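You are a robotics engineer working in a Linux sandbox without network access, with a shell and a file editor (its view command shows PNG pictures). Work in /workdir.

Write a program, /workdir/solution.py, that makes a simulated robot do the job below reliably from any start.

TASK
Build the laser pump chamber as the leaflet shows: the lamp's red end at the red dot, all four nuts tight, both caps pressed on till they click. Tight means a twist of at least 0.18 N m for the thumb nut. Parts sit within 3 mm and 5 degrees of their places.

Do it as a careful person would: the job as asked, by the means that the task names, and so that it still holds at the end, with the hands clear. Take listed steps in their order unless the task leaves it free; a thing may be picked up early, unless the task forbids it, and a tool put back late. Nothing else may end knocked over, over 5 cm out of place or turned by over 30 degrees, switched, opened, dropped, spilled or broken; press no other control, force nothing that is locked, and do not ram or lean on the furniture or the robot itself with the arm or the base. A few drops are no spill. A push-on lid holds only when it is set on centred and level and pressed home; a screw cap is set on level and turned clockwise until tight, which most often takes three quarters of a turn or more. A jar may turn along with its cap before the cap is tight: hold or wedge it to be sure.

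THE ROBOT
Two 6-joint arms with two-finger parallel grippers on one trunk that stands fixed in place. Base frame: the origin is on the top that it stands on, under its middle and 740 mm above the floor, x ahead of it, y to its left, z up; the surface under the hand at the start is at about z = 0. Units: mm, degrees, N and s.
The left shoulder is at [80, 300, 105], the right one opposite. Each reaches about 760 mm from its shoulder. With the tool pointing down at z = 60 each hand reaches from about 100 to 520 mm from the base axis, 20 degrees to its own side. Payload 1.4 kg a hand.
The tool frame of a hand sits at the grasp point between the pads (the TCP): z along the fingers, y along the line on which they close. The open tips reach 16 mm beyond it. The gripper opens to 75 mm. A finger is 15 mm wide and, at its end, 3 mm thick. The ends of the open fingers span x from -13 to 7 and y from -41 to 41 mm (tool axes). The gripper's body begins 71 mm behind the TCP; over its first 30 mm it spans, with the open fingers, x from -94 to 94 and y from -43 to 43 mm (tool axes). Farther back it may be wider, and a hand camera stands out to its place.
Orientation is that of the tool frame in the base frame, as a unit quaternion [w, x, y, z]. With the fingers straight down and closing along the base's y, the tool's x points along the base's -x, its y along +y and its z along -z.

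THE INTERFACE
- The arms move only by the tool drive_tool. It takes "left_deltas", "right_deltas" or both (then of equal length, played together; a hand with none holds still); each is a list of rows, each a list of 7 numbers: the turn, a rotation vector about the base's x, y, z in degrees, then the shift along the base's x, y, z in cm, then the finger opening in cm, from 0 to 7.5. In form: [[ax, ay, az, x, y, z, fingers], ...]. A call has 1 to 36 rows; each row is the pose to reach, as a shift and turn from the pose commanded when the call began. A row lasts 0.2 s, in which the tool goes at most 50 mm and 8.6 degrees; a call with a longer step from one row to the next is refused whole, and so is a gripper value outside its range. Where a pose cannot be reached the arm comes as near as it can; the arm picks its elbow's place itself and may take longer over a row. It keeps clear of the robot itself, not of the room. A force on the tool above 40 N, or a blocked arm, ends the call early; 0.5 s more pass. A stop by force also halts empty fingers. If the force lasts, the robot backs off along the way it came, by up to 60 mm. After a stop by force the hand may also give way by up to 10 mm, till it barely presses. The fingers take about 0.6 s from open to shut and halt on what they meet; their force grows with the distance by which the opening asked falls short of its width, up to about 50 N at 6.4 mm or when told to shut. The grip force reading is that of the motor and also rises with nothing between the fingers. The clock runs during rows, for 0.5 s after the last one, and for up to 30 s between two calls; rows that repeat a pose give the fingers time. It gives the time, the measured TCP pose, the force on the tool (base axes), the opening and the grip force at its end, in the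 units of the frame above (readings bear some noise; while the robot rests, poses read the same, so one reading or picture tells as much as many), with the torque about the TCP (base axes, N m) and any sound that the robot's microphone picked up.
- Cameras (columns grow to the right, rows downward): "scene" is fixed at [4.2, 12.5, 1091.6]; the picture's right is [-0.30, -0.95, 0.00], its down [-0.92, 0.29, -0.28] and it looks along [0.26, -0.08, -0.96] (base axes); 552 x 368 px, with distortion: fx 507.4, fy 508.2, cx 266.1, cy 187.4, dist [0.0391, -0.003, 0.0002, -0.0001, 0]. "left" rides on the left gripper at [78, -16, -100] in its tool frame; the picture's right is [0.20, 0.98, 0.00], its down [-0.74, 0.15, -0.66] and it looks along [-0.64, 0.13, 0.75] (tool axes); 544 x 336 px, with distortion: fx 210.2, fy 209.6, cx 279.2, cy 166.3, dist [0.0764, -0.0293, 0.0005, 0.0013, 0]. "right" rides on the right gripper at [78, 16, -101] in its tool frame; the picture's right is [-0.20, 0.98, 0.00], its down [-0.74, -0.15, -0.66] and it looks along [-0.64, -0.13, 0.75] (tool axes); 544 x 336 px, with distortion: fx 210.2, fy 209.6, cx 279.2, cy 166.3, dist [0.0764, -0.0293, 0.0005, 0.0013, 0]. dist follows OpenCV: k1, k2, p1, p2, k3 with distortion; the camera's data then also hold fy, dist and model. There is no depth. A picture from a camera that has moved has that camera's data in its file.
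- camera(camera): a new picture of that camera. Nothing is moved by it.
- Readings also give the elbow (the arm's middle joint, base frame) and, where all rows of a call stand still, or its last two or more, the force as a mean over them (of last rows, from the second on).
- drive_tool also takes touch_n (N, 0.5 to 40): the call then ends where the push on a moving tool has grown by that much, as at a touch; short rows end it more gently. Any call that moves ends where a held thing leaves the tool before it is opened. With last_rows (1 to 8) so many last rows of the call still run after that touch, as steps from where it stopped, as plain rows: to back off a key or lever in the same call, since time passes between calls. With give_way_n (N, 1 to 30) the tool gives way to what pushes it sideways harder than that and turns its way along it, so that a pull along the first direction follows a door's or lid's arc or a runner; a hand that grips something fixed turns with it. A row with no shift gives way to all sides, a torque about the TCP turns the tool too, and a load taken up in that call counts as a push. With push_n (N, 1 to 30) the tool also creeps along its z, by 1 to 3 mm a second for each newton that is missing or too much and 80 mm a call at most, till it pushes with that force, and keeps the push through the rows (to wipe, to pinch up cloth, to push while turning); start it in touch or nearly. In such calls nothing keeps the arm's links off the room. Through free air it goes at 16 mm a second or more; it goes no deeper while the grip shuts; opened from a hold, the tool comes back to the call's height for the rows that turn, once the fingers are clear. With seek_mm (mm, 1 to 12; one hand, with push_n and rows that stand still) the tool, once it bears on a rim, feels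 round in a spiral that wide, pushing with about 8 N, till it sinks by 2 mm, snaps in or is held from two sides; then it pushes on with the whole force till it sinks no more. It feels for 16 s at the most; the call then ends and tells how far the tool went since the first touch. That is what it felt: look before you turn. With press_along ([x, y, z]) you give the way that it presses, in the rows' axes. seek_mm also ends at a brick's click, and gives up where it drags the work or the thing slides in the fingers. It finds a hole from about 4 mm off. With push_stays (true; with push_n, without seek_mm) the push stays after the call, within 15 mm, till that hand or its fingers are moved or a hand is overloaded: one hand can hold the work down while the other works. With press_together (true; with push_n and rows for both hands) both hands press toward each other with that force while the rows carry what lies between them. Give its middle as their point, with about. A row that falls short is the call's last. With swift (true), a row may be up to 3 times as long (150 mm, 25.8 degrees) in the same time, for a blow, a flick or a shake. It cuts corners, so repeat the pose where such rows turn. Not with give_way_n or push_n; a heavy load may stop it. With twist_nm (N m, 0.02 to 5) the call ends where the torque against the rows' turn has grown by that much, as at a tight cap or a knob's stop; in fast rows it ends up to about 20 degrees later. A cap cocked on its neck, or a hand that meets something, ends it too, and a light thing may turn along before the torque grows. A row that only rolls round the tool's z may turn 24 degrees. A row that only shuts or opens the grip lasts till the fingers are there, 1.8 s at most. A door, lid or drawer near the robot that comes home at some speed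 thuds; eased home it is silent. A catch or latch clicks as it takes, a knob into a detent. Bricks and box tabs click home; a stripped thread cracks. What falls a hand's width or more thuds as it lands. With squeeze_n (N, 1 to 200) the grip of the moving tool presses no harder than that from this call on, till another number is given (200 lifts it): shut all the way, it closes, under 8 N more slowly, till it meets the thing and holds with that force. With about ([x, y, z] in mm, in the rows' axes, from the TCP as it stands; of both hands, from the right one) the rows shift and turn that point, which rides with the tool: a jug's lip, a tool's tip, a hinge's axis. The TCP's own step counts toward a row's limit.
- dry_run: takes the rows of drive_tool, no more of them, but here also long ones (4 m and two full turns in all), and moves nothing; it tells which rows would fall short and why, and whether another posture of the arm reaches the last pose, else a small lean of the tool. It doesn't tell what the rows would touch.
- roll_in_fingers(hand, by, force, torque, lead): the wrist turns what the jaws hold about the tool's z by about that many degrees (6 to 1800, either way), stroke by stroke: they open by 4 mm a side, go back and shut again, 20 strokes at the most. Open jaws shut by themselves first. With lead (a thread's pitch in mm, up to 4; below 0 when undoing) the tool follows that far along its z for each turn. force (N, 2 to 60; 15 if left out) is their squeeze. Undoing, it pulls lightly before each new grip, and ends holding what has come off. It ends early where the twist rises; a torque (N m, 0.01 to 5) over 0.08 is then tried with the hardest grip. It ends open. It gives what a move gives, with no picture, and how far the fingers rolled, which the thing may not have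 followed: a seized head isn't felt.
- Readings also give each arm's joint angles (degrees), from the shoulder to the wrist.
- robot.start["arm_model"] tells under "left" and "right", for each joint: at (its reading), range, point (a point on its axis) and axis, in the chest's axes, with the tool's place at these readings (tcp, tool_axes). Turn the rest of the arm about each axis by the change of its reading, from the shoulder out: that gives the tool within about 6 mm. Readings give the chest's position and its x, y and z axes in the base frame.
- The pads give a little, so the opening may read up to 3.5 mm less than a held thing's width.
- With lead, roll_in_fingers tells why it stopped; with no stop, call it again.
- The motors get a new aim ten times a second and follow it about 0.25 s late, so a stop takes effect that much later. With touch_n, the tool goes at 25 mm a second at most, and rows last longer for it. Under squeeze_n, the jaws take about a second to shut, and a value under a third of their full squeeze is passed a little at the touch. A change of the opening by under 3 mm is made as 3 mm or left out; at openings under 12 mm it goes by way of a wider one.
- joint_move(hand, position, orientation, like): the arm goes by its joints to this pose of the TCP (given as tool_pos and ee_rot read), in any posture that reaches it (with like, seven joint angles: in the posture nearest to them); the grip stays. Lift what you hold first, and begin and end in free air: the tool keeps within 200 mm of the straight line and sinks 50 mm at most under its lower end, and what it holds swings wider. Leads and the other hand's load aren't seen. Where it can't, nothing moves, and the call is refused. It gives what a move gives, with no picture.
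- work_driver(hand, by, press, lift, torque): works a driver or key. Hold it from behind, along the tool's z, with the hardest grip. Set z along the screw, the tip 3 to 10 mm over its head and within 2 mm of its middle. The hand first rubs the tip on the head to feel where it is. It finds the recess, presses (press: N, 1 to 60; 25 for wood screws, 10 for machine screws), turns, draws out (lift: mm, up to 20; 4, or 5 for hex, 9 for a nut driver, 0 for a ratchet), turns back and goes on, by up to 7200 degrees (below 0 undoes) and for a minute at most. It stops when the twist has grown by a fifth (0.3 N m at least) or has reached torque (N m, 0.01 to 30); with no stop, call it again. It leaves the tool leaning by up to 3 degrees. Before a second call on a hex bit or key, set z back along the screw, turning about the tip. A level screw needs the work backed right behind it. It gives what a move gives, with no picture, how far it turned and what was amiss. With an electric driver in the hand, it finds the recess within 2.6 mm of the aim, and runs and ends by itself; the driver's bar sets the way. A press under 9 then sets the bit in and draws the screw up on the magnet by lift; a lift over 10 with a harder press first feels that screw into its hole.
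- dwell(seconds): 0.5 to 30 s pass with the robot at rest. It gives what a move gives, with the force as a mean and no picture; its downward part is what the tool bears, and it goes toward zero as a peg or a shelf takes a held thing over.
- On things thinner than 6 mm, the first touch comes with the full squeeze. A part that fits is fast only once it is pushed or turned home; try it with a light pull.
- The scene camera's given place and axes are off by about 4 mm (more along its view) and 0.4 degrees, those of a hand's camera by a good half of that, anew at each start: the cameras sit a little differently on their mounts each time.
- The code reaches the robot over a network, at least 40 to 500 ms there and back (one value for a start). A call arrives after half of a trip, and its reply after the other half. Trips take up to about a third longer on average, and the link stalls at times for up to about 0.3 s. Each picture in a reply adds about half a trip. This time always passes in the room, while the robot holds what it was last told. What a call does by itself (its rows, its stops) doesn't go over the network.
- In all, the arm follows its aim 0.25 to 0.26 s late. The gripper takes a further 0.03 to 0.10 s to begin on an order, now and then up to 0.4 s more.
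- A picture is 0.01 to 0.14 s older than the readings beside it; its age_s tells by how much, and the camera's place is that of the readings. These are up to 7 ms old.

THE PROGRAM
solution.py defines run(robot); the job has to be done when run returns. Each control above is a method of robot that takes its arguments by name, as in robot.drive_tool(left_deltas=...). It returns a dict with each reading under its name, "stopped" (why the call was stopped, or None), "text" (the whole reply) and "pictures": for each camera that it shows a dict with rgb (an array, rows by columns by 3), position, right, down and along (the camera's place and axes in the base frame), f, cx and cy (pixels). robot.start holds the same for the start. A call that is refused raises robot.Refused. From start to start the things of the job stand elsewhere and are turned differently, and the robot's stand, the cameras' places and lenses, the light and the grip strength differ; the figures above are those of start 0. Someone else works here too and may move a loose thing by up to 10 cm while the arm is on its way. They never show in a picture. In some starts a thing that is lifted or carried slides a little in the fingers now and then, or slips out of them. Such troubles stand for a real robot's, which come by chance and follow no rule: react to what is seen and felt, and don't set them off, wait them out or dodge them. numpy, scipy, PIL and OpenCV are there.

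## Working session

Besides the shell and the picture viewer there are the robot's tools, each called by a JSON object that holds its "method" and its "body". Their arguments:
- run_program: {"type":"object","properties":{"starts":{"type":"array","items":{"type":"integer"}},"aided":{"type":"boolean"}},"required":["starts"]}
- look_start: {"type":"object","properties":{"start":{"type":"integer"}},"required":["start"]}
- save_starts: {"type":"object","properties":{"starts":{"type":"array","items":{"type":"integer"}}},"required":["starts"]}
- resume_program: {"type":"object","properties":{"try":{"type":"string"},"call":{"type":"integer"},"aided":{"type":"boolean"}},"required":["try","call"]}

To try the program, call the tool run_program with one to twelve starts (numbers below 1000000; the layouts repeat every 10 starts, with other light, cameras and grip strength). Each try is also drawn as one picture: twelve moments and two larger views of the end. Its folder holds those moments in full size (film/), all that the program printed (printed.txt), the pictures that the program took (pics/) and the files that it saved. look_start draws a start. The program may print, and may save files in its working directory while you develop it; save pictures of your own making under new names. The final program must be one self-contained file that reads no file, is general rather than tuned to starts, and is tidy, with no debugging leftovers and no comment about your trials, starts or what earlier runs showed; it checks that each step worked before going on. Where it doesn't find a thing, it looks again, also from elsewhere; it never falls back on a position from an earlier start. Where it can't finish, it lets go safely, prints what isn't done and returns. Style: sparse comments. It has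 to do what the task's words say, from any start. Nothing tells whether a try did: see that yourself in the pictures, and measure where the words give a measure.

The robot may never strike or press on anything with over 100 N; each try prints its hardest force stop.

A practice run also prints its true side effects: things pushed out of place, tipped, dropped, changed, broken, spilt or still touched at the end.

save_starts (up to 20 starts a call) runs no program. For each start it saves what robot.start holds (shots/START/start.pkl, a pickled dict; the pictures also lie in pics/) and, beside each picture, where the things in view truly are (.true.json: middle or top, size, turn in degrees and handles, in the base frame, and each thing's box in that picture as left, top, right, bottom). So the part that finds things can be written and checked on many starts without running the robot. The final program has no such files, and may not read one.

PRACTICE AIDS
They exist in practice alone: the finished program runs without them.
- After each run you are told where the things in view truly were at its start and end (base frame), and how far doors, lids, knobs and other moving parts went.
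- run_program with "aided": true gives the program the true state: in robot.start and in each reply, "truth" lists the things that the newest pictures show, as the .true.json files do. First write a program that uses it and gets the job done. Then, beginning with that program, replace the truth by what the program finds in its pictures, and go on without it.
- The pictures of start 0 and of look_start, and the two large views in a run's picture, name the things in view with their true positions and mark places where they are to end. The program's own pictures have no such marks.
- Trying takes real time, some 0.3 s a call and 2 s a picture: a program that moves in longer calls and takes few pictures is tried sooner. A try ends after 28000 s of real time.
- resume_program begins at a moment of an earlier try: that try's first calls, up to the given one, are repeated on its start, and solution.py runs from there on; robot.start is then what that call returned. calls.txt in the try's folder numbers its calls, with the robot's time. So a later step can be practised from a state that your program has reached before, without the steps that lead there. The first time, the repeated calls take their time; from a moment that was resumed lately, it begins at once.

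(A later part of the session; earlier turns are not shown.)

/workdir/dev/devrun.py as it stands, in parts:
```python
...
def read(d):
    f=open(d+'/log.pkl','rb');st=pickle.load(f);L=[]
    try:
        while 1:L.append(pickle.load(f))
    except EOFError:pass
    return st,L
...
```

{"method": "run_program", "body": {"starts": [60,61,62,63,64,65,66,67,68,69], "aided": true}}

```text
start 60: the program ran to its end; ended at 299 s after 151 calls; force stops 0; side effects: none; picture: runs/027_start60/film.png
truly, at the start (base frame, mm): tube saddle middle [202.0, -166.0, 12.0], turned -84.0 degrees; tube clamp middle [298.0, -282.0, 9.0], turned -78.0 degrees; tube saddle middle [279.0, -215.0, 12.0], turned -84.0 degrees; tube clamp middle [265.0, -351.0, 9.0], turned -87.0 degrees; flat reflector middle [442.0, 209.0, 7.0], turned -14.0 degrees; arched reflector middle [441.0, 345.0, 15.0], turned -6.0 degrees; laser rod middle [331.0, 272.0, 20.0], turned -111.0 degrees; arc lamp middle [286.0, 289.0, 20.0], turned -111.0 degrees; chamber cover middle [449.0, -284.0, 13.0], turned -91.0 degrees; thumb nut middle [451.0, 44.0, 8.0], turned -65.0 degrees; thumb nut middle [485.0, -23.0, 8.0], turned -90.0 degrees; thumb nut middle [365.0, -160.0, 8.0], turned -78.0 degrees; thumb nut middle [422.0, -155.0, 8.0], turned -119.0 degrees; blue port cap middle [448.0, 90.0, 11.0], turned -98.0 degrees; orange port cap middle [443.0, 134.0, 11.0], turned -112.0 degrees; tube rest middle [309.0, 281.0, 10.0], turned -111.0 degrees
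truly, at the end (base frame, mm): tube saddle middle [333.0, 54.0, 32.0], turned -90.0 degrees; tube clamp middle [298.0, -282.0, 9.0], turned -78.0 degrees; tube saddle middle [333.0, -54.0, 32.0], turned -90.0 degrees; tube clamp middle [265.0, -351.0, 9.0], turned -87.0 degrees; flat reflector middle [418.0, 133.0, 7.0], turned -58.0 degrees; arched reflector middle [441.0, 345.0, 15.0], turned -6.0 degrees; laser rod middle [331.0, 272.0, 20.0], turned -111.0 degrees; arc lamp middle [286.0, 289.0, 20.0], turned -111.0 degrees; chamber cover middle [449.0, -284.0, 13.0], turned -91.0 degrees; thumb nut middle [451.0, 44.0, 8.0], turned -65.0 degrees; thumb nut middle [485.0, -23.0, 8.0], turned -90.0 degrees; thumb nut middle [365.0, -160.0, 8.0], turned -78.0 degrees; thumb nut middle [422.0, -155.0, 8.0], turned -119.0 degrees; blue port cap middle [448.0, 89.0, 11.0], turned -99.0 degrees; orange port cap middle [483.0, 155.0, 11.0], turned -104.0 degrees; tube rest middle [309.0, 281.0, 10.0], turned -111.0 degrees
Trouble with the flat reflector: test drop.
Trouble with the flat reflector: the flat reflector cannot be gripped where it seems to lie.
Trouble with the flat reflector: the flat reflector cannot be gripped where it seems to lie.
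Trouble with the flat reflector: the flat reflector cannot be gripped where it seems to lie.
Trouble with the flat reflector: the flat reflector cannot be gripped where it seems to lie.
Trouble with the flat reflector: the flat reflector cannot be gripped where it seems to lie.
Trouble with the flat reflector: the flat reflector cannot be gripped where it seems to lie.
Trouble with the flat reflector: the flat reflector cannot be gripped where it seems to lie.
Trouble with the flat reflector: the flat reflector cannot be gripped where it seems to lie.
Not done: flat reflector, laser rod, lamp, arched reflector, right clamp, left clamp, cover, far right thumb nut, near left thumb nut, far left thumb nut, near right thumb nut, blue cap, orange cap.

start 61: the program ran to its end; ended at 1343 s after 680 calls; force stops 0; side effects: none; picture: runs/027_start61/film.png
truly, at the start (base frame, mm): tube saddle middle [288.0, -216.0, 12.0], turned -84.0 degrees; tube clamp middle [289.0, -325.0, 9.0], turned -94.0 degrees; tube saddle middle [254.0, -273.0, 12.0], turned -111.0 degrees; tube clamp middle [258.0, -400.0, 9.0], turned -68.0 degrees; flat reflector middle [437.0, 137.0, 7.0], turned 3.0 degrees; arched reflector middle [530.0, 231.0, 15.0], turned -9.0 degrees; laser rod middle [304.0, 209.0, 20.0], turned -108.0 degrees; arc lamp middle [259.0, 224.0, 20.0], turned -108.0 degrees; chamber cover middle [449.0, -347.0, 13.0], turned -106.0 degrees; thumb nut middle [460.0, -18.0, 8.0], turned -95.0 degrees; thumb nut middle [440.0, -71.0, 8.0], turned -102.0 degrees; thumb nut middle [478.0, -129.0, 8.0], turned -79.0 degrees; thumb nut middle [437.0, -205.0, 8.0], turned -104.0 degrees; blue port cap middle [456.0, 51.0, 11.0], turned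 -84.0 degrees; orange port cap middle [492.0, 27.0, 11.0], turned -101.0 degrees; tube rest middle [282.0, 216.0, 10.0], turned -108.0 degrees
truly, at the end (base frame, mm): tube saddle middle [333.0, 4.0, 32.0], turned -91.0 degrees; tube clamp middle [289.0, -325.0, 9.0], turned -94.0 degrees; tube saddle middle [333.0, -104.0, 32.0], turned -90.0 degrees; tube clamp middle [258.0, -400.0, 9.0], turned -68.0 degrees; flat reflector middle [333.0, -51.0, 27.0], turned -90.0 degrees; arched reflector middle [530.0, 231.0, 15.0], turned -9.0 degrees; laser rod middle [331.0, 60.0, 31.0], turned -103.0 degrees; arc lamp middle [258.0, 224.0, 20.0], turned -108.0 degrees; chamber cover middle [449.0, -347.0, 13.0], turned -106.0 degrees; thumb nut middle [460.0, -18.0, 8.0], turned -95.0 degrees; thumb nut middle [440.0, -71.0, 8.0], turned -102.0 degrees; thumb nut middle [478.0, -129.0, 8.0], turned -79.0 degrees; thumb nut middle [437.0, -205.0, 8.0], turned -104.0 degrees; blue port cap middle [456.0, 51.0, 11.0], turned -84.0 degrees; orange port cap middle [492.0, 27.0, 11.0], turned -101.0 degrees; tube rest middle [282.0, 216.0, 10.0], turned -108.0 degrees
Trouble with the laser rod: test drop.
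Trouble with the laser rod: the laser rod is nowhere to be seen.
Trouble with the laser rod: the laser rod is nowhere to be seen.
Trouble with the laser rod: the laser rod is nowhere to be seen.
Trouble with the laser rod: the laser rod is nowhere to be seen.
Trouble with the laser rod: the laser rod is nowhere to be seen.
Trouble with the laser rod: the laser rod is nowhere to be seen.
Trouble with the laser rod: the laser rod is nowhere to be seen.
Trouble with the laser rod: the laser rod is nowhere to be seen.
Not done: laser rod, lamp, arched reflector, right clamp, left clamp, cover, far right thumb nut, near left thumb nut, far left thumb nut, near right thumb nut, blue cap, orange cap.

start 62: the program ran to its end; ended at 1475 s after 704 calls; force stops 0; side effects: none; picture: runs/027_start62/film.png
truly, at the start (base frame, mm): tube saddle middle [297.0, -221.0, 12.0], turned -92.0 degrees; tube clamp middle [425.0, -228.0, 9.0], turned -107.0 degrees; tube saddle middle [264.0, -285.0, 12.0], turned -90.0 degrees; tube clamp middle [344.0, -345.0, 9.0], turned -82.0 degrees; flat reflector middle [454.0, 124.0, 7.0], turned -1.0 degrees; arched reflector middle [348.0, 282.0, 15.0], turned 7.0 degrees; laser rod middle [227.0, 99.0, 20.0], turned -97.0 degrees; arc lamp middle [179.0, 105.0, 20.0], turned -97.0 degrees; chamber cover middle [464.0, -337.0, 13.0], turned -87.0 degrees; thumb nut middle [452.0, 15.0, 8.0], turned -70.0 degrees; thumb nut middle [462.0, -47.0, 8.0], turned -96.0 degrees; thumb nut middle [452.0, -108.0, 8.0], turned -124.0 degrees; thumb nut middle [495.0, -159.0, 8.0], turned -70.0 degrees; blue port cap middle [351.0, 141.0, 11.0], turned -69.0 degrees; orange port cap middle [499.0, 59.0, 11.0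], turned -110.0 degrees; push knob middle [383.0, 500.0, 9.0], turned -90.0 degrees
truly, at the end (base frame, mm): tube saddle middle [333.0, 4.0, 32.0], turned -90.0 degrees; tube clamp middle [425.0, -228.0, 9.0], turned -107.0 degrees; tube saddle middle [332.0, -104.0, 32.0], turned -90.0 degrees; tube clamp middle [344.0, -345.0, 9.0], turned -82.0 degrees; flat reflector middle [454.0, 124.0, 7.0], turned -1.0 degrees; arched reflector middle [348.0, 282.0, 15.0], turned 7.0 degrees; laser rod middle [227.0, 99.0, 20.0], turned -97.0 degrees; arc lamp middle [179.0, 105.0, 20.0], turned -97.0 degrees; chamber cover middle [464.0, -337.0, 13.0], turned -87.0 degrees; thumb nut middle [452.0, 15.0, 8.0], turned -70.0 degrees; thumb nut middle [462.0, -47.0, 8.0], turned -96.0 degrees; thumb nut middle [452.0, -108.0, 8.0], turned -124.0 degrees; thumb nut middle [495.0, -159.0, 8.0], turned -70.0 degrees; blue port cap middle [351.0, 141.0, 11.0], turned -69.0 degrees; orange port cap middle [499.0, 59.0, 11.0], turned -110.0 degrees; push knob middle [333.0, 500.0, 9.0], turned -90.0 degrees
Trouble with the left saddle: test drop.
Trouble with the left saddle: the saddle is nowhere to be seen.
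Trouble with the left saddle: the saddle is nowhere to be seen.
Trouble with the left saddle: the saddle is nowhere to be seen.
Trouble with the left saddle: the saddle is nowhere to be seen.
Trouble with the left saddle: the saddle is nowhere to be seen.
Trouble with the left saddle: the saddle is nowhere to be seen.
Trouble with the left saddle: the saddle is nowhere to be seen.
Trouble with the left saddle: the saddle is nowhere to be seen.
Not done: left saddle, flat reflector, laser rod, lamp, arched reflector, right clamp, left clamp, cover, far right thumb nut, near left thumb nut, far left thumb nut, near right thumb nut, blue cap, orange cap.

start 63: the program ran to its end; ended at 1869 s after 794 calls; force stops 0; side effects: none; picture: runs/027_start63/film.png
truly, at the start (base frame, mm): tube saddle middle [203.0, -182.0, 12.0], turned -92.0 degrees; tube clamp middle [254.0, -247.0, 9.0], turned -91.0 degrees; tube saddle middle [335.0, -167.0, 12.0], turned -99.0 degrees; tube clamp middle [260.0, -315.0, 9.0], turned -84.0 degrees; flat reflector middle [440.0, 180.0, 7.0], turned 0.0 degrees; arched reflector middle [467.0, 283.0, 15.0], turned 29.0 degrees; laser rod middle [329.0, 296.0, 20.0], turned -74.0 degrees; arc lamp middle [283.0, 283.0, 20.0], turned -74.0 degrees; chamber cover middle [444.0, -307.0, 13.0], turned -104.0 degrees; thumb nut middle [452.0, 48.0, 8.0], turned -88.0 degrees; thumb nut middle [492.0, 3.0, 8.0], turned -103.0 degrees; thumb nut middle [428.0, -85.0, 8.0], turned -79.0 degrees; thumb nut middle [441.0, -150.0, 8.0], turned -81.0 degrees; blue port cap middle [421.0, 112.0, 11.0], turned -103.0 degrees; orange port cap middle [484.0, 122.0, 11.0], turned -94.0 degrees; tube rest middle [307.0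, 290.0, 10.0], turned -74.0 degrees
truly, at the end (base frame, mm): tube saddle middle [333.0, -54.0, 32.0], turned -90.0 degrees; tube clamp middle [333.0, -55.0, 53.0], turned -90.0 degrees; tube saddle middle [333.0, 55.0, 32.0], turned -90.0 degrees; tube clamp middle [333.0, 54.0, 53.0], turned 90.0 degrees; laser rod middle [346.0, 0.0, 44.0], turned -90.0 degrees; arc lamp middle [320.0, 0.0, 44.0], turned -90.0 degrees; chamber cover middle [332.0, -1.0, 75.0], turned -90.0 degrees; thumb nut middle [297.0, 54.0, 77.0], turned -96.0 degrees; thumb nut middle [369.0, 54.0, 77.0], turned -39.0 degrees; thumb nut middle [297.0, -54.0, 77.0], turned 6.0 degrees; thumb nut middle [369.0, -54.0, 77.0], turned -24.0 degrees; blue port cap middle [363.0, 107.0, 32.0], turned -74.0 degrees; orange port cap middle [363.0, -107.0, 32.0], turned -97.0 degrees; tube rest middle [306.0, 290.0, 10.0], turned -74.0 degrees; push knob middle [333.0, 550.0, 9.0], turned -90.0 degrees; push knob middle [283.0, 550.0, 9.0], turned -90.0 degrees
Trouble with the right clamp: test drop.
Trouble with the left clamp: test drop.
Trouble with the cover: test drop.
Trouble with the near right thumb nut: test drop.
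The pump chamber is built.

start 64: the program ran to its end; ended at 327 s after 134 calls; force stops 0; side effects: none; picture: runs/027_start64/film.png
truly, at the start (base frame, mm): tube saddle middle [351.0, -218.0, 12.0], turned -78.0 degrees; tube clamp middle [353.0, -285.0, 9.0], turned -119.0 degrees; tube saddle middle [221.0, -204.0, 12.0], turned -102.0 degrees; tube clamp middle [339.0, -387.0, 9.0], turned -125.0 degrees; flat reflector middle [450.0, 139.0, 7.0], turned 15.0 degrees; arched reflector middle [450.0, 241.0, 15.0], turned 1.0 degrees; laser rod middle [315.0, 233.0, 20.0], turned -115.0 degrees; arc lamp middle [272.0, 253.0, 20.0], turned -115.0 degrees; chamber cover middle [463.0, -335.0, 13.0], turned -90.0 degrees; thumb nut middle [447.0, 7.0, 8.0], turned -75.0 degrees; thumb nut middle [490.0, -48.0, 8.0], turned -117.0 degrees; thumb nut middle [493.0, -95.0, 8.0], turned -80.0 degrees; thumb nut middle [465.0, -206.0, 8.0], turned -115.0 degrees; blue port cap middle [490.0, 15.0, 11.0], turned -76.0 degrees; orange port cap middle [436.0, 65.0, 11.0], turned -104.0 degrees; tube rest middle [294.0, 242.0, 10.0], turned -115.0 degrees
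truly, at the end (base frame, mm): tube saddle middle [330.0, -138.0, 29.0], turned -79.0 degrees; tube clamp middle [353.0, -285.0, 9.0], turned -119.0 degrees; tube saddle middle [332.0, -104.0, 32.0], turned -90.0 degrees; tube clamp middle [339.0, -387.0, 9.0], turned -125.0 degrees; flat reflector middle [450.0, 139.0, 7.0], turned 15.0 degrees; arched reflector middle [450.0, 241.0, 15.0], turned 1.0 degrees; laser rod middle [315.0, 233.0, 20.0], turned -115.0 degrees; arc lamp middle [272.0, 253.0, 20.0], turned -115.0 degrees; chamber cover middle [463.0, -335.0, 13.0], turned -90.0 degrees; thumb nut middle [447.0, 7.0, 8.0], turned -75.0 degrees; thumb nut middle [490.0, -48.0, 8.0], turned -117.0 degrees; thumb nut middle [493.0, -95.0, 8.0], turned -80.0 degrees; thumb nut middle [465.0, -206.0, 8.0], turned -115.0 degrees; blue port cap middle [490.0, 15.0, 11.0], turned -76.0 degrees; orange port cap middle [436.0, 65.0, 11.0], turned -104.0 degrees; tube rest middle [294.0, 242.0, 10.0], turned -115.0 degrees
Trouble with the right saddle: test drop.
Trouble with the left saddle: the saddle cannot be gripped where it seems to lie.
Trouble with the left saddle: the saddle cannot be gripped where it seems to lie.
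Trouble with the left saddle: the saddle cannot be gripped where it seems to lie.
Trouble with the left saddle: the saddle cannot be gripped where it seems to lie.
Trouble with the left saddle: the saddle cannot be gripped where it seems to lie.
Trouble with the left saddle: the saddle cannot be gripped where it seems to lie.
Trouble with the left saddle: the saddle cannot be gripped where it seems to lie.
Trouble with the left saddle: the saddle cannot be gripped where it seems to lie.
Trouble with the left saddle: the saddle cannot be gripped where it seems to lie.
Not done: left saddle, flat reflector, laser rod, lamp, arched reflector, right clamp, left clamp, cover, far right thumb nut, near left thumb nut, far left thumb nut, near right thumb nut, blue cap, orange cap.

start 65: the program ran to its end; ended at 1872 s after 830 calls; force stops 0; side effects: none; picture: runs/027_start65/film.png
truly, at the start (base frame, mm): tube saddle middle [187.0, -206.0, 12.0], turned -98.0 degrees; tube clamp middle [242.0, -333.0, 9.0], turned -83.0 degrees; tube saddle middle [314.0, -238.0, 12.0], turned -65.0 degrees; tube clamp middle [318.0, -404.0, 9.0], turned -88.0 degrees; flat reflector middle [436.0, 147.0, 7.0], turned 0.0 degrees; arched reflector middle [517.0, 225.0, 15.0], turned -10.0 degrees; laser rod middle [313.0, 214.0, 20.0], turned -117.0 degrees; arc lamp middle [270.0, 235.0, 20.0], turned -117.0 degrees; chamber cover middle [451.0, -302.0, 13.0], turned -93.0 degrees; thumb nut middle [491.0, -91.0, 8.0], turned -106.0 degrees; thumb nut middle [462.0, -17.0, 8.0], turned -118.0 degrees; thumb nut middle [432.0, -95.0, 8.0], turned -75.0 degrees; thumb nut middle [440.0, -201.0, 8.0], turned -117.0 degrees; blue port cap middle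 [454.0, 69.0, 11.0], turned -120.0 degrees; orange port cap middle [503.0, 57.0, 11.0], turned -94.0 degrees; tube rest middle [292.0, 224.0, 10.0], turned -117.0 degrees
truly, at the end (base frame, mm): tube saddle middle [333.0, 5.0, 32.0], turned -90.0 degrees; tube clamp middle [333.0, -105.0, 53.0], turned -90.0 degrees; tube saddle middle [333.0, -104.0, 32.0], turned -90.0 degrees; tube clamp middle [333.0, 5.0, 53.0], turned -90.0 degrees; laser rod middle [346.0, -50.0, 44.0], turned 90.0 degrees; arc lamp middle [320.0, -50.0, 44.0], turned -90.0 degrees; chamber cover middle [332.0, -50.0, 75.0], turned -90.0 degrees; thumb nut middle [297.0, 4.0, 77.0], turned -83.0 degrees; thumb nut middle [369.0, 4.0, 77.0], turned -98.0 degrees; thumb nut middle [369.0, -104.0, 77.0], turned -49.0 degrees; thumb nut middle [297.0, -104.0, 77.0], turned -68.0 degrees; blue port cap middle [363.0, 57.0, 32.0], turned -89.0 degrees; orange port cap middle [363.0, -157.0, 32.0], turned -132.0 degrees; tube rest middle [292.0, 224.0, 10.0], turned -116.0 degrees; push knob middle [333.0, 500.0, 9.0], turned -90.0 degrees; push knob middle [283.0, 500.0, 9.0], turned -90.0 degrees
Trouble with the lamp: test drop.
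Trouble with the arched reflector: test drop.
Trouble with the cover: test drop.
Trouble with the far left thumb nut: test drop.
Trouble with the far left thumb nut: the thumb nut is not where it was.
The pump chamber is built.

start 66: the program ran to its end; ended at 3123 s after 1332 calls; force stops 0; side effects: none; picture: runs/027_start66/film.png
truly, at the start (base frame, mm): tube saddle middle [320.0, -170.0, 12.0], turned -93.0 degrees; tube clamp middle [295.0, -278.0, 9.0], turned -85.0 degrees; tube saddle middle [210.0, -212.0, 12.0], turned -124.0 degrees; tube clamp middle [367.0, -342.0, 9.0], turned -71.0 degrees; flat reflector middle [446.0, 197.0, 7.0], turned -6.0 degrees; arched reflector middle [473.0, 306.0, 15.0], turned 25.0 degrees; laser rod middle [349.0, 215.0, 20.0], turned -93.0 degrees; arc lamp middle [301.0, 217.0, 20.0], turned -93.0 degrees; chamber cover middle [437.0, -233.0, 13.0], turned -89.0 degrees; thumb nut middle [450.0, 51.0, 8.0], turned -85.0 degrees; thumb nut middle [467.0, -2.0, 8.0], turned -56.0 degrees; thumb nut middle [477.0, -83.0, 8.0], turned -68.0 degrees; thumb nut middle [434.0, -134.0, 8.0], turned -99.0 degrees; blue port cap middle [449.0, 110.0, 11.0], turned -83.0 degrees; orange port cap middle [491.0, 75.0, 11.0], turned -79.0 degrees; tube rest middle [325.0, 216.0, 10.0], turned -93.0 degrees
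truly, at the end (base frame, mm): tube saddle middle [332.0, -54.0, 32.0], turned -90.0 degrees; tube clamp middle [332.0, -55.0, 53.0], turned -90.0 degrees; tube saddle middle [334.0, 54.0, 32.0], turned -90.0 degrees; tube clamp middle [334.0, 55.0, 53.0], turned -90.0 degrees; flat reflector middle [333.0, 1.0, 27.0], turned -90.0 degrees; laser rod middle [346.0, 0.0, 44.0], turned -90.0 degrees; arc lamp middle [320.0, 1.0, 44.0], turned -90.0 degrees; chamber cover middle [334.0, 0.0, 75.0], turned -90.0 degrees; thumb nut middle [297.0, -54.0, 77.0], turned 132.0 degrees; thumb nut middle [297.0, 54.0, 77.0], turned -4.0 degrees; thumb nut middle [369.0, 54.0, 77.0], turned -128.0 degrees; thumb nut middle [369.0, -54.0, 77.0], turned -45.0 degrees; orange port cap middle [363.0, -107.0, 32.0], turned -46.0 degrees; tube rest middle [325.0, 216.0, 10.0], turned -93.0 degrees; pump chamber leaflet middle [623.0, -23.0, 133.0], turned -89.0 degrees
Trouble with the laser rod: test drop.
Trouble with the lamp: test drop.
Trouble with the arched reflector: test drop.
Trouble with the arched reflector: the arched reflector cannot be gripped where it seems to lie.
Trouble with the arched reflector: the arched reflector cannot be gripped where it seems to lie.
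Trouble with the arched reflector: the arched reflector is nowhere to be seen.
Trouble with the arched reflector: the arched reflector is nowhere to be seen.
Trouble with the arched reflector: the arched reflector cannot be gripped where it seems to lie.
Trouble with the arched reflector: the arched reflector cannot be gripped where it seems to lie.
Trouble with the left clamp: test drop.
Trouble with the cover: test drop.
Trouble with the near left thumb nut: the thumb nut is not where it was.
Trouble with the near left thumb nut: the thumb nut slipped out of the fingers.
Trouble with the near left thumb nut: the thumb nut slipped out of the fingers.
The pump chamber is built.

start 67: the program ran to its end; ended at 1883 s after 865 calls; force stops 0; side effects: none; picture: runs/027_start67/film.png
truly, at the start (base frame, mm): tube saddle middle [312.0, -180.0, 12.0], turned -81.0 degrees; tube clamp middle [291.0, -273.0, 9.0], turned -88.0 degrees; tube saddle middle [268.0, -238.0, 12.0], turned -90.0 degrees; tube clamp middle [385.0, -353.0, 9.0], turned -110.0 degrees; flat reflector middle [420.0, 181.0, 7.0], turned -24.0 degrees; arched reflector middle [447.0, 324.0, 15.0], turned 13.0 degrees; laser rod middle [326.0, 286.0, 20.0], turned -90.0 degrees; arc lamp middle [278.0, 286.0, 20.0], turned -90.0 degrees; chamber cover middle [449.0, -236.0, 13.0], turned -88.0 degrees; thumb nut middle [484.0, 56.0, 8.0], turned -69.0 degrees; thumb nut middle [423.0, 6.0, 8.0], turned -92.0 degrees; thumb nut middle [471.0, -9.0, 8.0], turned -124.0 degrees; thumb nut middle [469.0, -77.0, 8.0], turned -97.0 degrees; blue port cap middle [421.0, 71.0, 11.0], turned -97.0 degrees; orange port cap middle [486.0, 103.0, 11.0], turned -81.0 degrees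; tube rest middle [303.0, 286.0, 10.0], turned -90.0 degrees
truly, at the end (base frame, mm): tube saddle middle [333.0, -54.0, 32.0], turned -90.0 degrees; tube clamp middle [296.0, -278.0, 9.0], turned -90.0 degrees; tube saddle middle [333.0, 55.0, 32.0], turned -90.0 degrees; tube clamp middle [388.0, -353.0, 9.0], turned -110.0 degrees; flat reflector middle [333.0, -1.0, 27.0], turned -90.0 degrees; arched reflector middle [332.0, 1.0, 46.0], turned -91.0 degrees; laser rod middle [346.0, 0.0, 44.0], turned -90.0 degrees; arc lamp middle [320.0, 8.0, 46.0], turned -90.0 degrees; chamber cover middle [449.0, -236.0, 13.0], turned -88.0 degrees; thumb nut middle [484.0, 56.0, 8.0], turned -69.0 degrees; thumb nut middle [423.0, 6.0, 8.0], turned -92.0 degrees; thumb nut middle [471.0, -9.0, 8.0], turned -124.0 degrees; thumb nut middle [469.0, -77.0, 8.0], turned -97.0 degrees; blue port cap middle [421.0, 71.0, 11.0], turned -97.0 degrees; orange port cap middle [486.0, 103.0, 11.0], turned -81.0 degrees; tube rest middle [305.0, 284.0, 10.0], turned -88.0 degrees
Trouble with the left saddle: test drop.
Trouble with the laser rod: test drop.
Trouble with the lamp: the lamp slipped out of the fingers.
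Trouble with the lamp: the lamp slipped out of the fingers.
Trouble with the arched reflector: the arched reflector slipped out of the fingers.
Trouble with the right clamp: test drop.
Trouble with the right clamp: the clamp does not go into its seat.
Trouble with the right clamp: the clamp does not go into its seat.
Trouble with the right clamp: the clamp does not go into its seat.
Trouble with the right clamp: the clamp does not go into its seat.
Trouble with the right clamp: the clamp does not go into its seat.
Trouble with the right clamp: the clamp does not go into its seat.
Trouble with the right clamp: the clamp does not go into its seat.
Trouble with the right clamp: the clamp does not go into its seat.
Not done: right clamp, left clamp, cover, far right thumb nut, near left thumb nut, far left thumb nut, near right thumb nut, blue cap, orange cap.

start 68: the program ran to its end; ended at 2011 s after 871 calls; force stops 0; side effects: none; picture: runs/027_start68/film.png
truly, at the start (base frame, mm): tube saddle middle [206.0, -105.0, 12.0], turned -109.0 degrees; tube clamp middle [349.0, -267.0, 9.0], turned -113.0 degrees; tube saddle middle [235.0, -182.0, 12.0], turned -101.0 degrees; tube clamp middle [335.0, -345.0, 9.0], turned -122.0 degrees; flat reflector middle [449.0, 198.0, 7.0], turned 28.0 degrees; arched reflector middle [461.0, 327.0, 15.0], turned 5.0 degrees; laser rod middle [339.0, 270.0, 20.0], turned -104.0 degrees; arc lamp middle [292.0, 281.0, 20.0], turned -104.0 degrees; chamber cover middle [471.0, -267.0, 13.0], turned -90.0 degrees; thumb nut middle [496.0, 6.0, 8.0], turned -105.0 degrees; thumb nut middle [437.0, -11.0, 8.0], turned -92.0 degrees; thumb nut middle [468.0, -58.0, 8.0], turned -82.0 degrees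; thumb nut middle [353.0, -170.0, 8.0], turned -58.0 degrees; blue port cap middle [434.0, 41.0, 11.0], turned -105.0 degrees; orange port cap middle [442.0, 112.0, 11.0], turned -99.0 degrees; tube rest middle [316.0, 275.0, 10.0], turned -104.0 degrees
truly, at the end (base frame, mm): tube saddle middle [334.0, 54.0, 32.0], turned -90.0 degrees; tube clamp middle [333.0, -55.0, 53.0], turned -90.0 degrees; tube saddle middle [334.0, -54.0, 32.0], turned -90.0 degrees; tube clamp middle [333.0, 54.0, 53.0], turned -91.0 degrees; laser rod middle [346.0, 0.0, 44.0], turned 90.0 degrees; arc lamp middle [320.0, -1.0, 44.0], turned -90.0 degrees; chamber cover middle [333.0, -1.0, 75.0], turned -90.0 degrees; thumb nut middle [369.0, 54.0, 77.0], turned -41.0 degrees; thumb nut middle [297.0, -54.0, 77.0], turned 22.0 degrees; thumb nut middle [369.0, -54.0, 77.0], turned -20.0 degrees; orange port cap middle [363.0, -107.0, 32.0], turned -69.0 degrees; tube rest middle [315.0, 275.0, 10.0], turned -104.0 degrees; push knob middle [333.0, 550.0, 9.0], turned -90.0 degrees; push knob middle [283.0, 550.0, 9.0], turned -90.0 degrees; push knob middle [383.0, 550.0, 9.0], turned -90.0 degrees; push knob middle [433.0, 550.0, 9.0], turned -90.0 degrees
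Trouble with the right saddle: test drop.
Trouble with the lamp: test drop.
Trouble with the near right thumb nut: test drop.
The pump chamber is built.

start 69: the program ran to its end; ended at 2026 s after 762 calls; force stops 0; side effects: none; picture: runs/027_start69/film.png
truly, at the start (base frame, mm): tube saddle middle [357.0, -171.0, 12.0], turned -89.0 degrees; tube clamp middle [229.0, -139.0, 9.0], turned -101.0 degrees; tube saddle middle [215.0, -216.0, 12.0], turned -102.0 degrees; tube clamp middle [281.0, -339.0, 9.0], turned -97.0 degrees; flat reflector middle [459.0, 193.0, 7.0], turned -31.0 degrees; arched reflector middle [468.0, 321.0, 15.0], turned -38.0 degrees; laser rod middle [347.0, 280.0, 20.0], turned -86.0 degrees; arc lamp middle [299.0, 277.0, 20.0], turned -86.0 degrees; chamber cover middle [455.0, -291.0, 13.0], turned -85.0 degrees; thumb nut middle [493.0, -30.0, 8.0], turned -87.0 degrees; thumb nut middle [449.0, 48.0, 8.0], turned -121.0 degrees; thumb nut middle [486.0, -76.0, 8.0], turned -105.0 degrees; thumb nut middle [434.0, -87.0, 8.0], turned -70.0 degrees; blue port cap middle [353.0, 164.0, 11.0], turned -92.0 degrees; orange port cap middle [496.0, 120.0, 11.0], turned -96.0 degrees; tube rest middle [324.0, 279.0, 10.0], turned -86.0 degrees
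truly, at the end (base frame, mm): tube saddle middle [333.0, 54.0, 32.0], turned -90.0 degrees; tube clamp middle [333.0, 54.0, 53.0], turned -90.0 degrees; tube saddle middle [333.0, -54.0, 32.0], turned -90.0 degrees; tube clamp middle [332.0, -55.0, 53.0], turned -90.0 degrees; laser rod middle [346.0, 0.0, 44.0], turned -90.0 degrees; arc lamp middle [320.0, 0.0, 44.0], turned -90.0 degrees; chamber cover middle [333.0, -1.0, 75.0], turned -90.0 degrees; thumb nut middle [297.0, -54.0, 77.0], turned 79.0 degrees; thumb nut middle [297.0, 54.0, 77.0], turned 157.0 degrees; thumb nut middle [369.0, 54.0, 77.0], turned -71.0 degrees; thumb nut middle [369.0, -54.0, 77.0], turned -31.0 degrees; blue port cap middle [363.0, 107.0, 32.0], turned -63.0 degrees; orange port cap middle [363.0, -107.0, 32.0], turned -68.0 degrees; tube rest middle [325.0, 279.0, 10.0], turned -86.0 degrees; push knob middle [333.0, 550.0, 9.0], turned -90.0 degrees; push knob middle [283.0, 550.0, 9.0], turned -90.0 degrees
Trouble with the near right thumb nut: test drop.
The pump chamber is built.
```

```bash
cd /workdir; cat > n.sh <<'E'
#!/bin/bash
# n.sh RUN A B [width]
awk -F'[# ]' -v a=$2 -v b=$3 '$2>=a&&$2<=b' $(ls -d /workdir/runs/$1* | head -1)/notes.txt | grep -v "   loose" | cut -c1-${4:-140}
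E
chmod +x n.sh; grep -n "lamp" runs/027_start67/notes.txt | head -3 | cut -c1-80; A=$(grep "PLACED laser" runs/027_start67/notes.txt | cut -d' ' -f1 | tr -d '#'); ./n.sh 027_start67 $A $((A+85)) 170
```

```text
4:#40 search lamp right [300.0 -360.0 125.0] 0
5:#42 search lamp right [400.0 -360.0 125.0] 0
6:#44 search lamp right [300.0 -170.0 125.0] 0
#216 refit laser rod 0.75 0.49 0.93 [0.8 0.0 0.6 -0.1 0.0 -0.1] Terr[1.2 -2.1 0.5]y-90t9
#216 PLACED laser rod 0.75 [0.8 0.0 0.6 -0.1 -0.0 -0.1] T[347.0 0.0 44.0]y-90t9
#216 CHECKPOINT
#217 plan lamp 3.16 left 0.05 [-0.0 0.0 11.0] -90.86 -90.19
#219 refit lamp 0.66 1.00 0.77 [0.7 0.3 2.1 -0.0 0.0 0.2] Terr[2.3 -1.6 -0.7]y-90t8
#222 refit lamp 0.61 0.92 0.62 [-0.2 -0.6 0.7 -0.2 0.0 -0.3] Terr[2.1 -2.2 -0.0]y-90t8
#223 gripped [1.0 0.5 0.0 0.2 -0.0 0.1] [0.5 -0.3 1.6 0.1 -0.0 -0.4] 9.30
#225 hold lamp 0.66 [0.5 0.2 0.4 -0.0 -1.0 0.1] 9.30 Terr[1.9 -2.2 -0.5]y-90t8
#226 EVENT None stopped in row 6 (left hand): the held thing left the tool; the commanded pose is now the  False
#226 PRINT Trouble with the lamp: the lamp slipped out of the fingers.
#235 fallen 183 170 [np.float32(17.0), np.float32(3.0)] ['(10.01 0.46 [295.5 238.8 18.5] 3.72)', '(9.97 0.46 [295.5 238.8 18.5] 3.71)', '(8.22 0.38 [295.5 238.7 20.6] 1.7
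#235   lies [295.5 238.8 18.5] 3.72 Terr[2.5 -1.2 -0.5]y-90t171
#236 plan lamp 5.24 left 13.72 [0.0 12.8 11.7] -90.21 -90.19
#238 refit lamp 0.56 1.00 0.74 [-0.1 -1.0 -1.4 -0.5 -0.0 -0.2] Terr[2.3 -2.2 -2.0]y-90t171
#241 refit lamp 0.52 0.78 0.49 [0.9 -0.7 0.8 0.1 0.0 0.0] Terr[3.3 -2.9 -1.2]y-90t171
#242 gripped [-0.3 0.8 -0.3 0.0 0.1 -0.1] [1.4 0.3 2.0 0.2 -0.2 -0.1] 9.30
#244 hold lamp 0.61 [0.8 0.6 -0.4 -0.0 0.8 -0.2] 9.30 Terr[3.0 -2.5 -0.7]y-90t171
#245 EVENT None stopped in row 7 (left hand): the held thing left the tool; the commanded pose is now the  False
#245 PRINT Trouble with the lamp: the lamp slipped out of the fingers.
#254 fallen 183 173 [np.float32(19.0), np.float32(52.0)] ['(7.86 0.43 [329.5 212.7 8.8] 0.48)', '(7.84 0.42 [329.5 212.8 9.3] 0.36)', '(7.80 0.42 [329.5 212.7 8.9] 0.46)'
#254   lies [329.5 212.7 8.8] 0.48 Terr[2.5 -1.3 -9.2]y-83t170
#255 plan lamp 5.65 left 5.48 [0.0 -8.6 11.4] -83.04 -90.19
#257 refit lamp 0.51 0.90 0.84 [1.0 -3.5 -0.5 0.5 0.1 -0.3] Terr[3.5 -4.8 -9.7]y-83t170
#260 refit lamp 0.48 0.82 0.69 [1.4 0.6 0.0 0.1 0.0 -1.2] Terr[4.9 -4.2 -9.7]y-83t170
#263 gripped [0.2 -0.2 -1.7 0.1 -0.0 -0.3] [-0.2 0.2 0.7 0.0 0.0 0.4] 9.30
#265   wide [-1.8 -0.9 0.1 -0.1 0.6 -0.8] 0.30 [1.1 0.1 -5.5 0.1 7.0 0.5] 0.48
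#265 hold lamp 0.30 [-1.8 -0.9 0.1 -0.1 0.6 -0.8] 9.30 Terr[0.7 -6.2 -9.4]y-85t168
#268   wide [-0.1 -0.3 -0.0 -0.1 -0.2 -0.5] 0.27 [1.2 -0.5 -0.6 -0.1 3.1 -0.6] 0.29
#268 hold lamp 0.27 [-0.1 -0.3 -0.0 -0.1 -0.2 -0.5] 9.30 Terr[-0.0 -7.0 -8.4]y-91t168
#270   down 8 [-0.7 0.4 -4.3 0.1 0.2 -0.1]
#271   home [-0.6 1.8 0.6 0.5 0.3 0.0]
#272 hold lamp 0.26 [-0.5 -0.6 0.1 -0.0 0.1 -0.5] 9.30 Terr[-0.2 -7.7 -9.3]y-91t169
#272   seated [-0.3 2.3 -0.1 0.5 -0.1 -0.5]
#276 refit lamp 0.61 0.42 0.75 [0.6 1.2 1.6 0.3 -0.0 0.1] Terr[1.9 -5.4 -0.4]y-90t169
#276 PLACED lamp 0.61 [0.6 1.2 1.6 0.3 0.0 0.1] T[320.0 4.0 46.0]y-90t169
#276 CHECKPOINT
#277 plan arched reflector 3.03 left 5.32 [0.0 1.4 30.4] 12.96 -90.19
#279 refit arched reflector 0.40 1.00 0.83 [-2.0 1.8 3.3 -0.1 -0.6 -4.7] Terr[-3.9 -5.8 3.6]y9t0
#282 refit arched reflector 0.41 1.00 0.85 [1.3 1.1 -2.8 -0.0 0.3 0.2] Terr[-2.5 -4.7 0.8]y9t0
#285 gripped [-0.7 -1.0 -3.8 0.3 0.7 0.1] [-0.4 -0.6 2.7 -0.1 -0.2 -0.2] 53.80
#287 hold arched reflector 0.71 [-3.4 -0.1 1.8 0.1 0.5 0.2] 53.80 Terr[0.4 -1.8 -0.3]y9t1
#288 EVENT None stopped in row 11 (left hand): the held thing left the tool; the commanded pose is now the False
#288 PRINT Trouble with the arched reflector: the arched reflector slipped out of the fingers.
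#297 fallen 10 6 [] ['(13.10 0.58 [454.6 219.6 -2.3] 0.76)', '(11.39 0.51 [454.2 219.2 -1.5] 0.36)', '(7.95 0.34 [471.2 216.7 -1.9] 0.57)', '(7.68 0.32 [474.4 216.3 -2.0]
#297   lies [454.6 219.6 -2.3] 0.76 Terr[2.5 -2.3 -2.1]y-9t0
#298 plan arched reflector 3.52 left 5.76 [0.0 -6.6 30.4] -9.84 -90.19
#300 refit arched reflector 0.69 1.00 0.99 [-0.4 0.1 0.6 -0.2 0.4 0.7] Terr[2.1 -2.2 -1.5]y-9t0
```

```bash
cd /workdir; for s in 60 61 62 64 66; do echo == $s; grep -A4 -E "DROP" runs/027_start$s/notes.txt | grep -E "DROP|fallen|lies" | cut -c1-250; done; cat dev/z.py
```

```text
== 60
#97 DROP flat reflector 0.34 [429.1 136.3 48.4]
#107 fallen 21 18 [np.float32(19.0), np.float32(21.0)] ['(13.39 0.53 [424.4 132.5 1.3] 0.45)', '(13.36 0.53 [424.4 132.5 1.3] 0.80)', '(13.36 0.53 [424.4 132.5 1.3] 0.80)', '(6.95 0.27 [434.9 114.7 1.2] 0.72)']
#107   lies [424.4 132.5 1.3] 0.45 Terr[6.5 -0.5 0.8]y-58t0
== 61
#123 DROP laser rod 0.63 [363.0 46.4 100.4]
#130 fallen 35 19 [np.float32(19.0), np.float32(44.0)] ['(3.65 0.17 [327.1 52.4 38.6] 1.25)', '(2.28 0.11 [333.1 76.4 29.3] 0.61)', '(1.78 0.08 [322.9 61.5 50.8] 0.27)', '(1.45 0.11 [338.6 81.5 8.0] 0.01)']
== 62
#74 DROP saddle 0.97 [335.7 4.9 95.5]
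#82 fallen 30 28 [np.float32(19.0), np.float32(78.0)] ['(6.11 0.25 [334.5 4.7 20.3] 0.39)', '(6.09 0.25 [334.5 4.7 20.4] 0.40)', '(2.24 0.13 [289.6 21.4 20.1] 179.67)', '(2.05 0.13 [306.9 75.9 10.5] 89.93)']
== 64
#48 DROP saddle 0.59 [347.0 -148.1 72.1]
#58 fallen 62 58 [np.float32(19.0), np.float32(34.0)] ['(13.39 0.59 [327.2 -126.2 29.4] 90.11)', '(13.39 0.59 [327.2 -126.2 29.4] 90.11)', '(13.39 0.59 [327.2 -126.2 29.4] 90.11)', '(10.66 0.47 [332.1 -149.6 29.4] 89.84)']
== 66
#121 DROP laser rod 0.47 [375.9 119.8 101.4]
#131 fallen 36 27 [np.float32(19.0), np.float32(5.0)] ['(9.64 0.43 [391.2 137.6 25.4] 2.63)', '(9.60 0.43 [391.2 137.6 25.3] 2.47)', '(9.36 0.42 [391.7 132.6 23.4] 2.54)', '(9.30 0.42 [391.1 132.8 24.9] 1.89)']
#131   lies [393.3 136.6 20.9] 10.49 Terr[5.3 -2.4 -1.1]y-99t71
#165 DROP lamp 0.85 [331.2 21.4 74.1]
#175 fallen 243 238 [np.float32(19.0), np.float32(34.0), np.float32(31.0)] ['(8.59 0.37 [324.6 29.0 48.5] 0.64)', '(8.59 0.37 [324.6 29.0 48.5] 0.64)', '(8.04 0.35 [326.9 28.5 44.3] 2.19)', '(6.80 0.29 [324.1 28.6 52.3] 0.24)']
#175   lies [323.3 29.2 46.0] 1.67 Terr[3.3 -1.8 1.0]y-90t63
#209 DROP arched reflector 0.86 [361.6 20.9 89.4]
#216 fallen 22 22 [np.float32(19.0), np.float32(34.0)] ['(5.36 0.25 [345.0 17.8 18.5] 0.62)', '(4.69 0.20 [362.4 15.7 32.0] 0.73)', '(4.58 0.20 [350.6 8.0 31.5] 1.92)', '(4.54 0.20 [337.1 -1.5 30.1] 1.00)']
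#462 DROP clamp 0.74 [388.5 -46.3 90.8]
#472 fallen 53 53 [np.float32(19.0), np.float32(62.0)] ['(14.07 0.59 [426.2 20.9 16.8] 178.94)', '(14.07 0.59 [426.2 20.9 16.8] 178.94)', '(11.21 0.51 [426.4 21.3 -1.3] 0.96)', '(11.20 0.51 [426.4 21.3 -1.3] 0.96)']
#472   lies [426.2 20.9 16.8] 178.94 Terr[4.3 -2.9 -1.2]y31t180
#567 DROP cover 0.83 [361.6 -26.7 96.9]
#574 fallen 13 13 [np.float32(62.0), np.float32(19.0)] ['(14.56 0.47 [424.9 -24.0 11.7] 11.79)', '(14.55 0.47 [424.9 -24.0 11.7] 11.78)', '(4.85 0.16 [423.9 -24.7 17.0] 0.67)', '(4.02 0.13 [451.8 -18.9 -0.4] 1.73)']
#574   lies [424.9 -24.0 11.7] 11.79 Terr[3.5 -3.0 -1.9]y-77t12
import sys,os;sys.path.insert(0,'/workdir/dev')
import devrun,numpy as np,cv2,glob
# z.py run scale x0 y0 x1 y1 call...   (flipped picture coordinates)
d=glob.glob('runs/'+sys.argv[1]+'*')[0];st,L=devrun.read(d)
n0=int(open(d+'/from.txt').read().split('_')[-1][:-4]) if os.path.exists(d+'/from.txt') else 0
sc=float(sys.argv[2]);x0,y0,x1,y1=map(int,sys.argv[3:7]);ims=[]
for i in map(int,sys.argv[7:]):
    p=list(L[i-1-n0][2]['pictures'].values())[0]
    ims.append(cv2.resize(p['rgb'][::-1,::-1,::-1][y0:y1,x0:x1],None,fx=sc,fy=sc,interpolation=cv2.INTER_CUBIC))
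    if os.environ.get('T'):print(i,[(t['name'],t['centre'],t['yaw'],t['tilt'],t['foot_top_z']) for t in L[i-1-n0][2].get('truth',[]) if os.environ['T'] in t['name']])
k=max(1,int(1400/ims[0].shape[1]));ims+=[ims[0]*0]*(-len(ims)%k if len(ims)>k else 0)
cv2.imwrite('v/a.png',np.vstack([np.hstack(ims[i:i+k]) for i in range(0,len(ims),k)]))
```

```bash
cd /workdir; cat > dev/vw.py <<'E'
# vw.py scale RUN:call ... : raw pictures side by side
import sys,os;sys.path.insert(0,'/workdir/dev')
import devrun,numpy as np,cv2,glob
sc=float(sys.argv[1]);ims=[];C={}
for a in sys.argv[2:]:
    r,i=a.split(':');d=glob.glob('/workdir/runs/'+r+'*')[0]
    if d not in C:C={d:devrun.read(d)[1]}
    n0=int(open(d+'/from.txt').read().split('_')[-1][:-4]) if os.path.exists(d+'/from.txt') else 0
    L=C[d];j=int(i)-1-n0
    while L[j][0]!='camera':j-=1
    p=list(L[j][2]['pictures'].values())[0]
    im=cv2.resize(p['rgb'][::-1,::-1,::-1],None,fx=sc,fy=sc,interpolation=cv2.INTER_AREA if sc<1 else cv2.INTER_CUBIC)
    cv2.putText(im,f'{r[-2:]}:{j+1+n0}',(3,14),0,.5,(0,255,255),1);ims.append(im)
k=max(1,int(1400/ims[0].shape[1]));ims+=[ims[0]*0]*(-len(ims)%k if len(ims)>k else 0)
cv2.imwrite('/workdir/v/a.png',np.vstack([np.hstack(ims[i:i+k]) for i in range(0,len(ims),k)]))
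E
python3 dev/vw.py 0.84 027_start60:{104,107} 027_start61:{127,130} 027_start62:{79,82} 027_start64:{58} 027_start66:{213,216} 2>&1 | tail -1; python3 dev/vw.py 0.84 027_start60:{104,107} 027_start61:{128,130} 027_start62:{80,82} 027_start64:58 027_start66:{214,216}
```

```text
ValueError: invalid literal for int() with base 10: '{58}'
```

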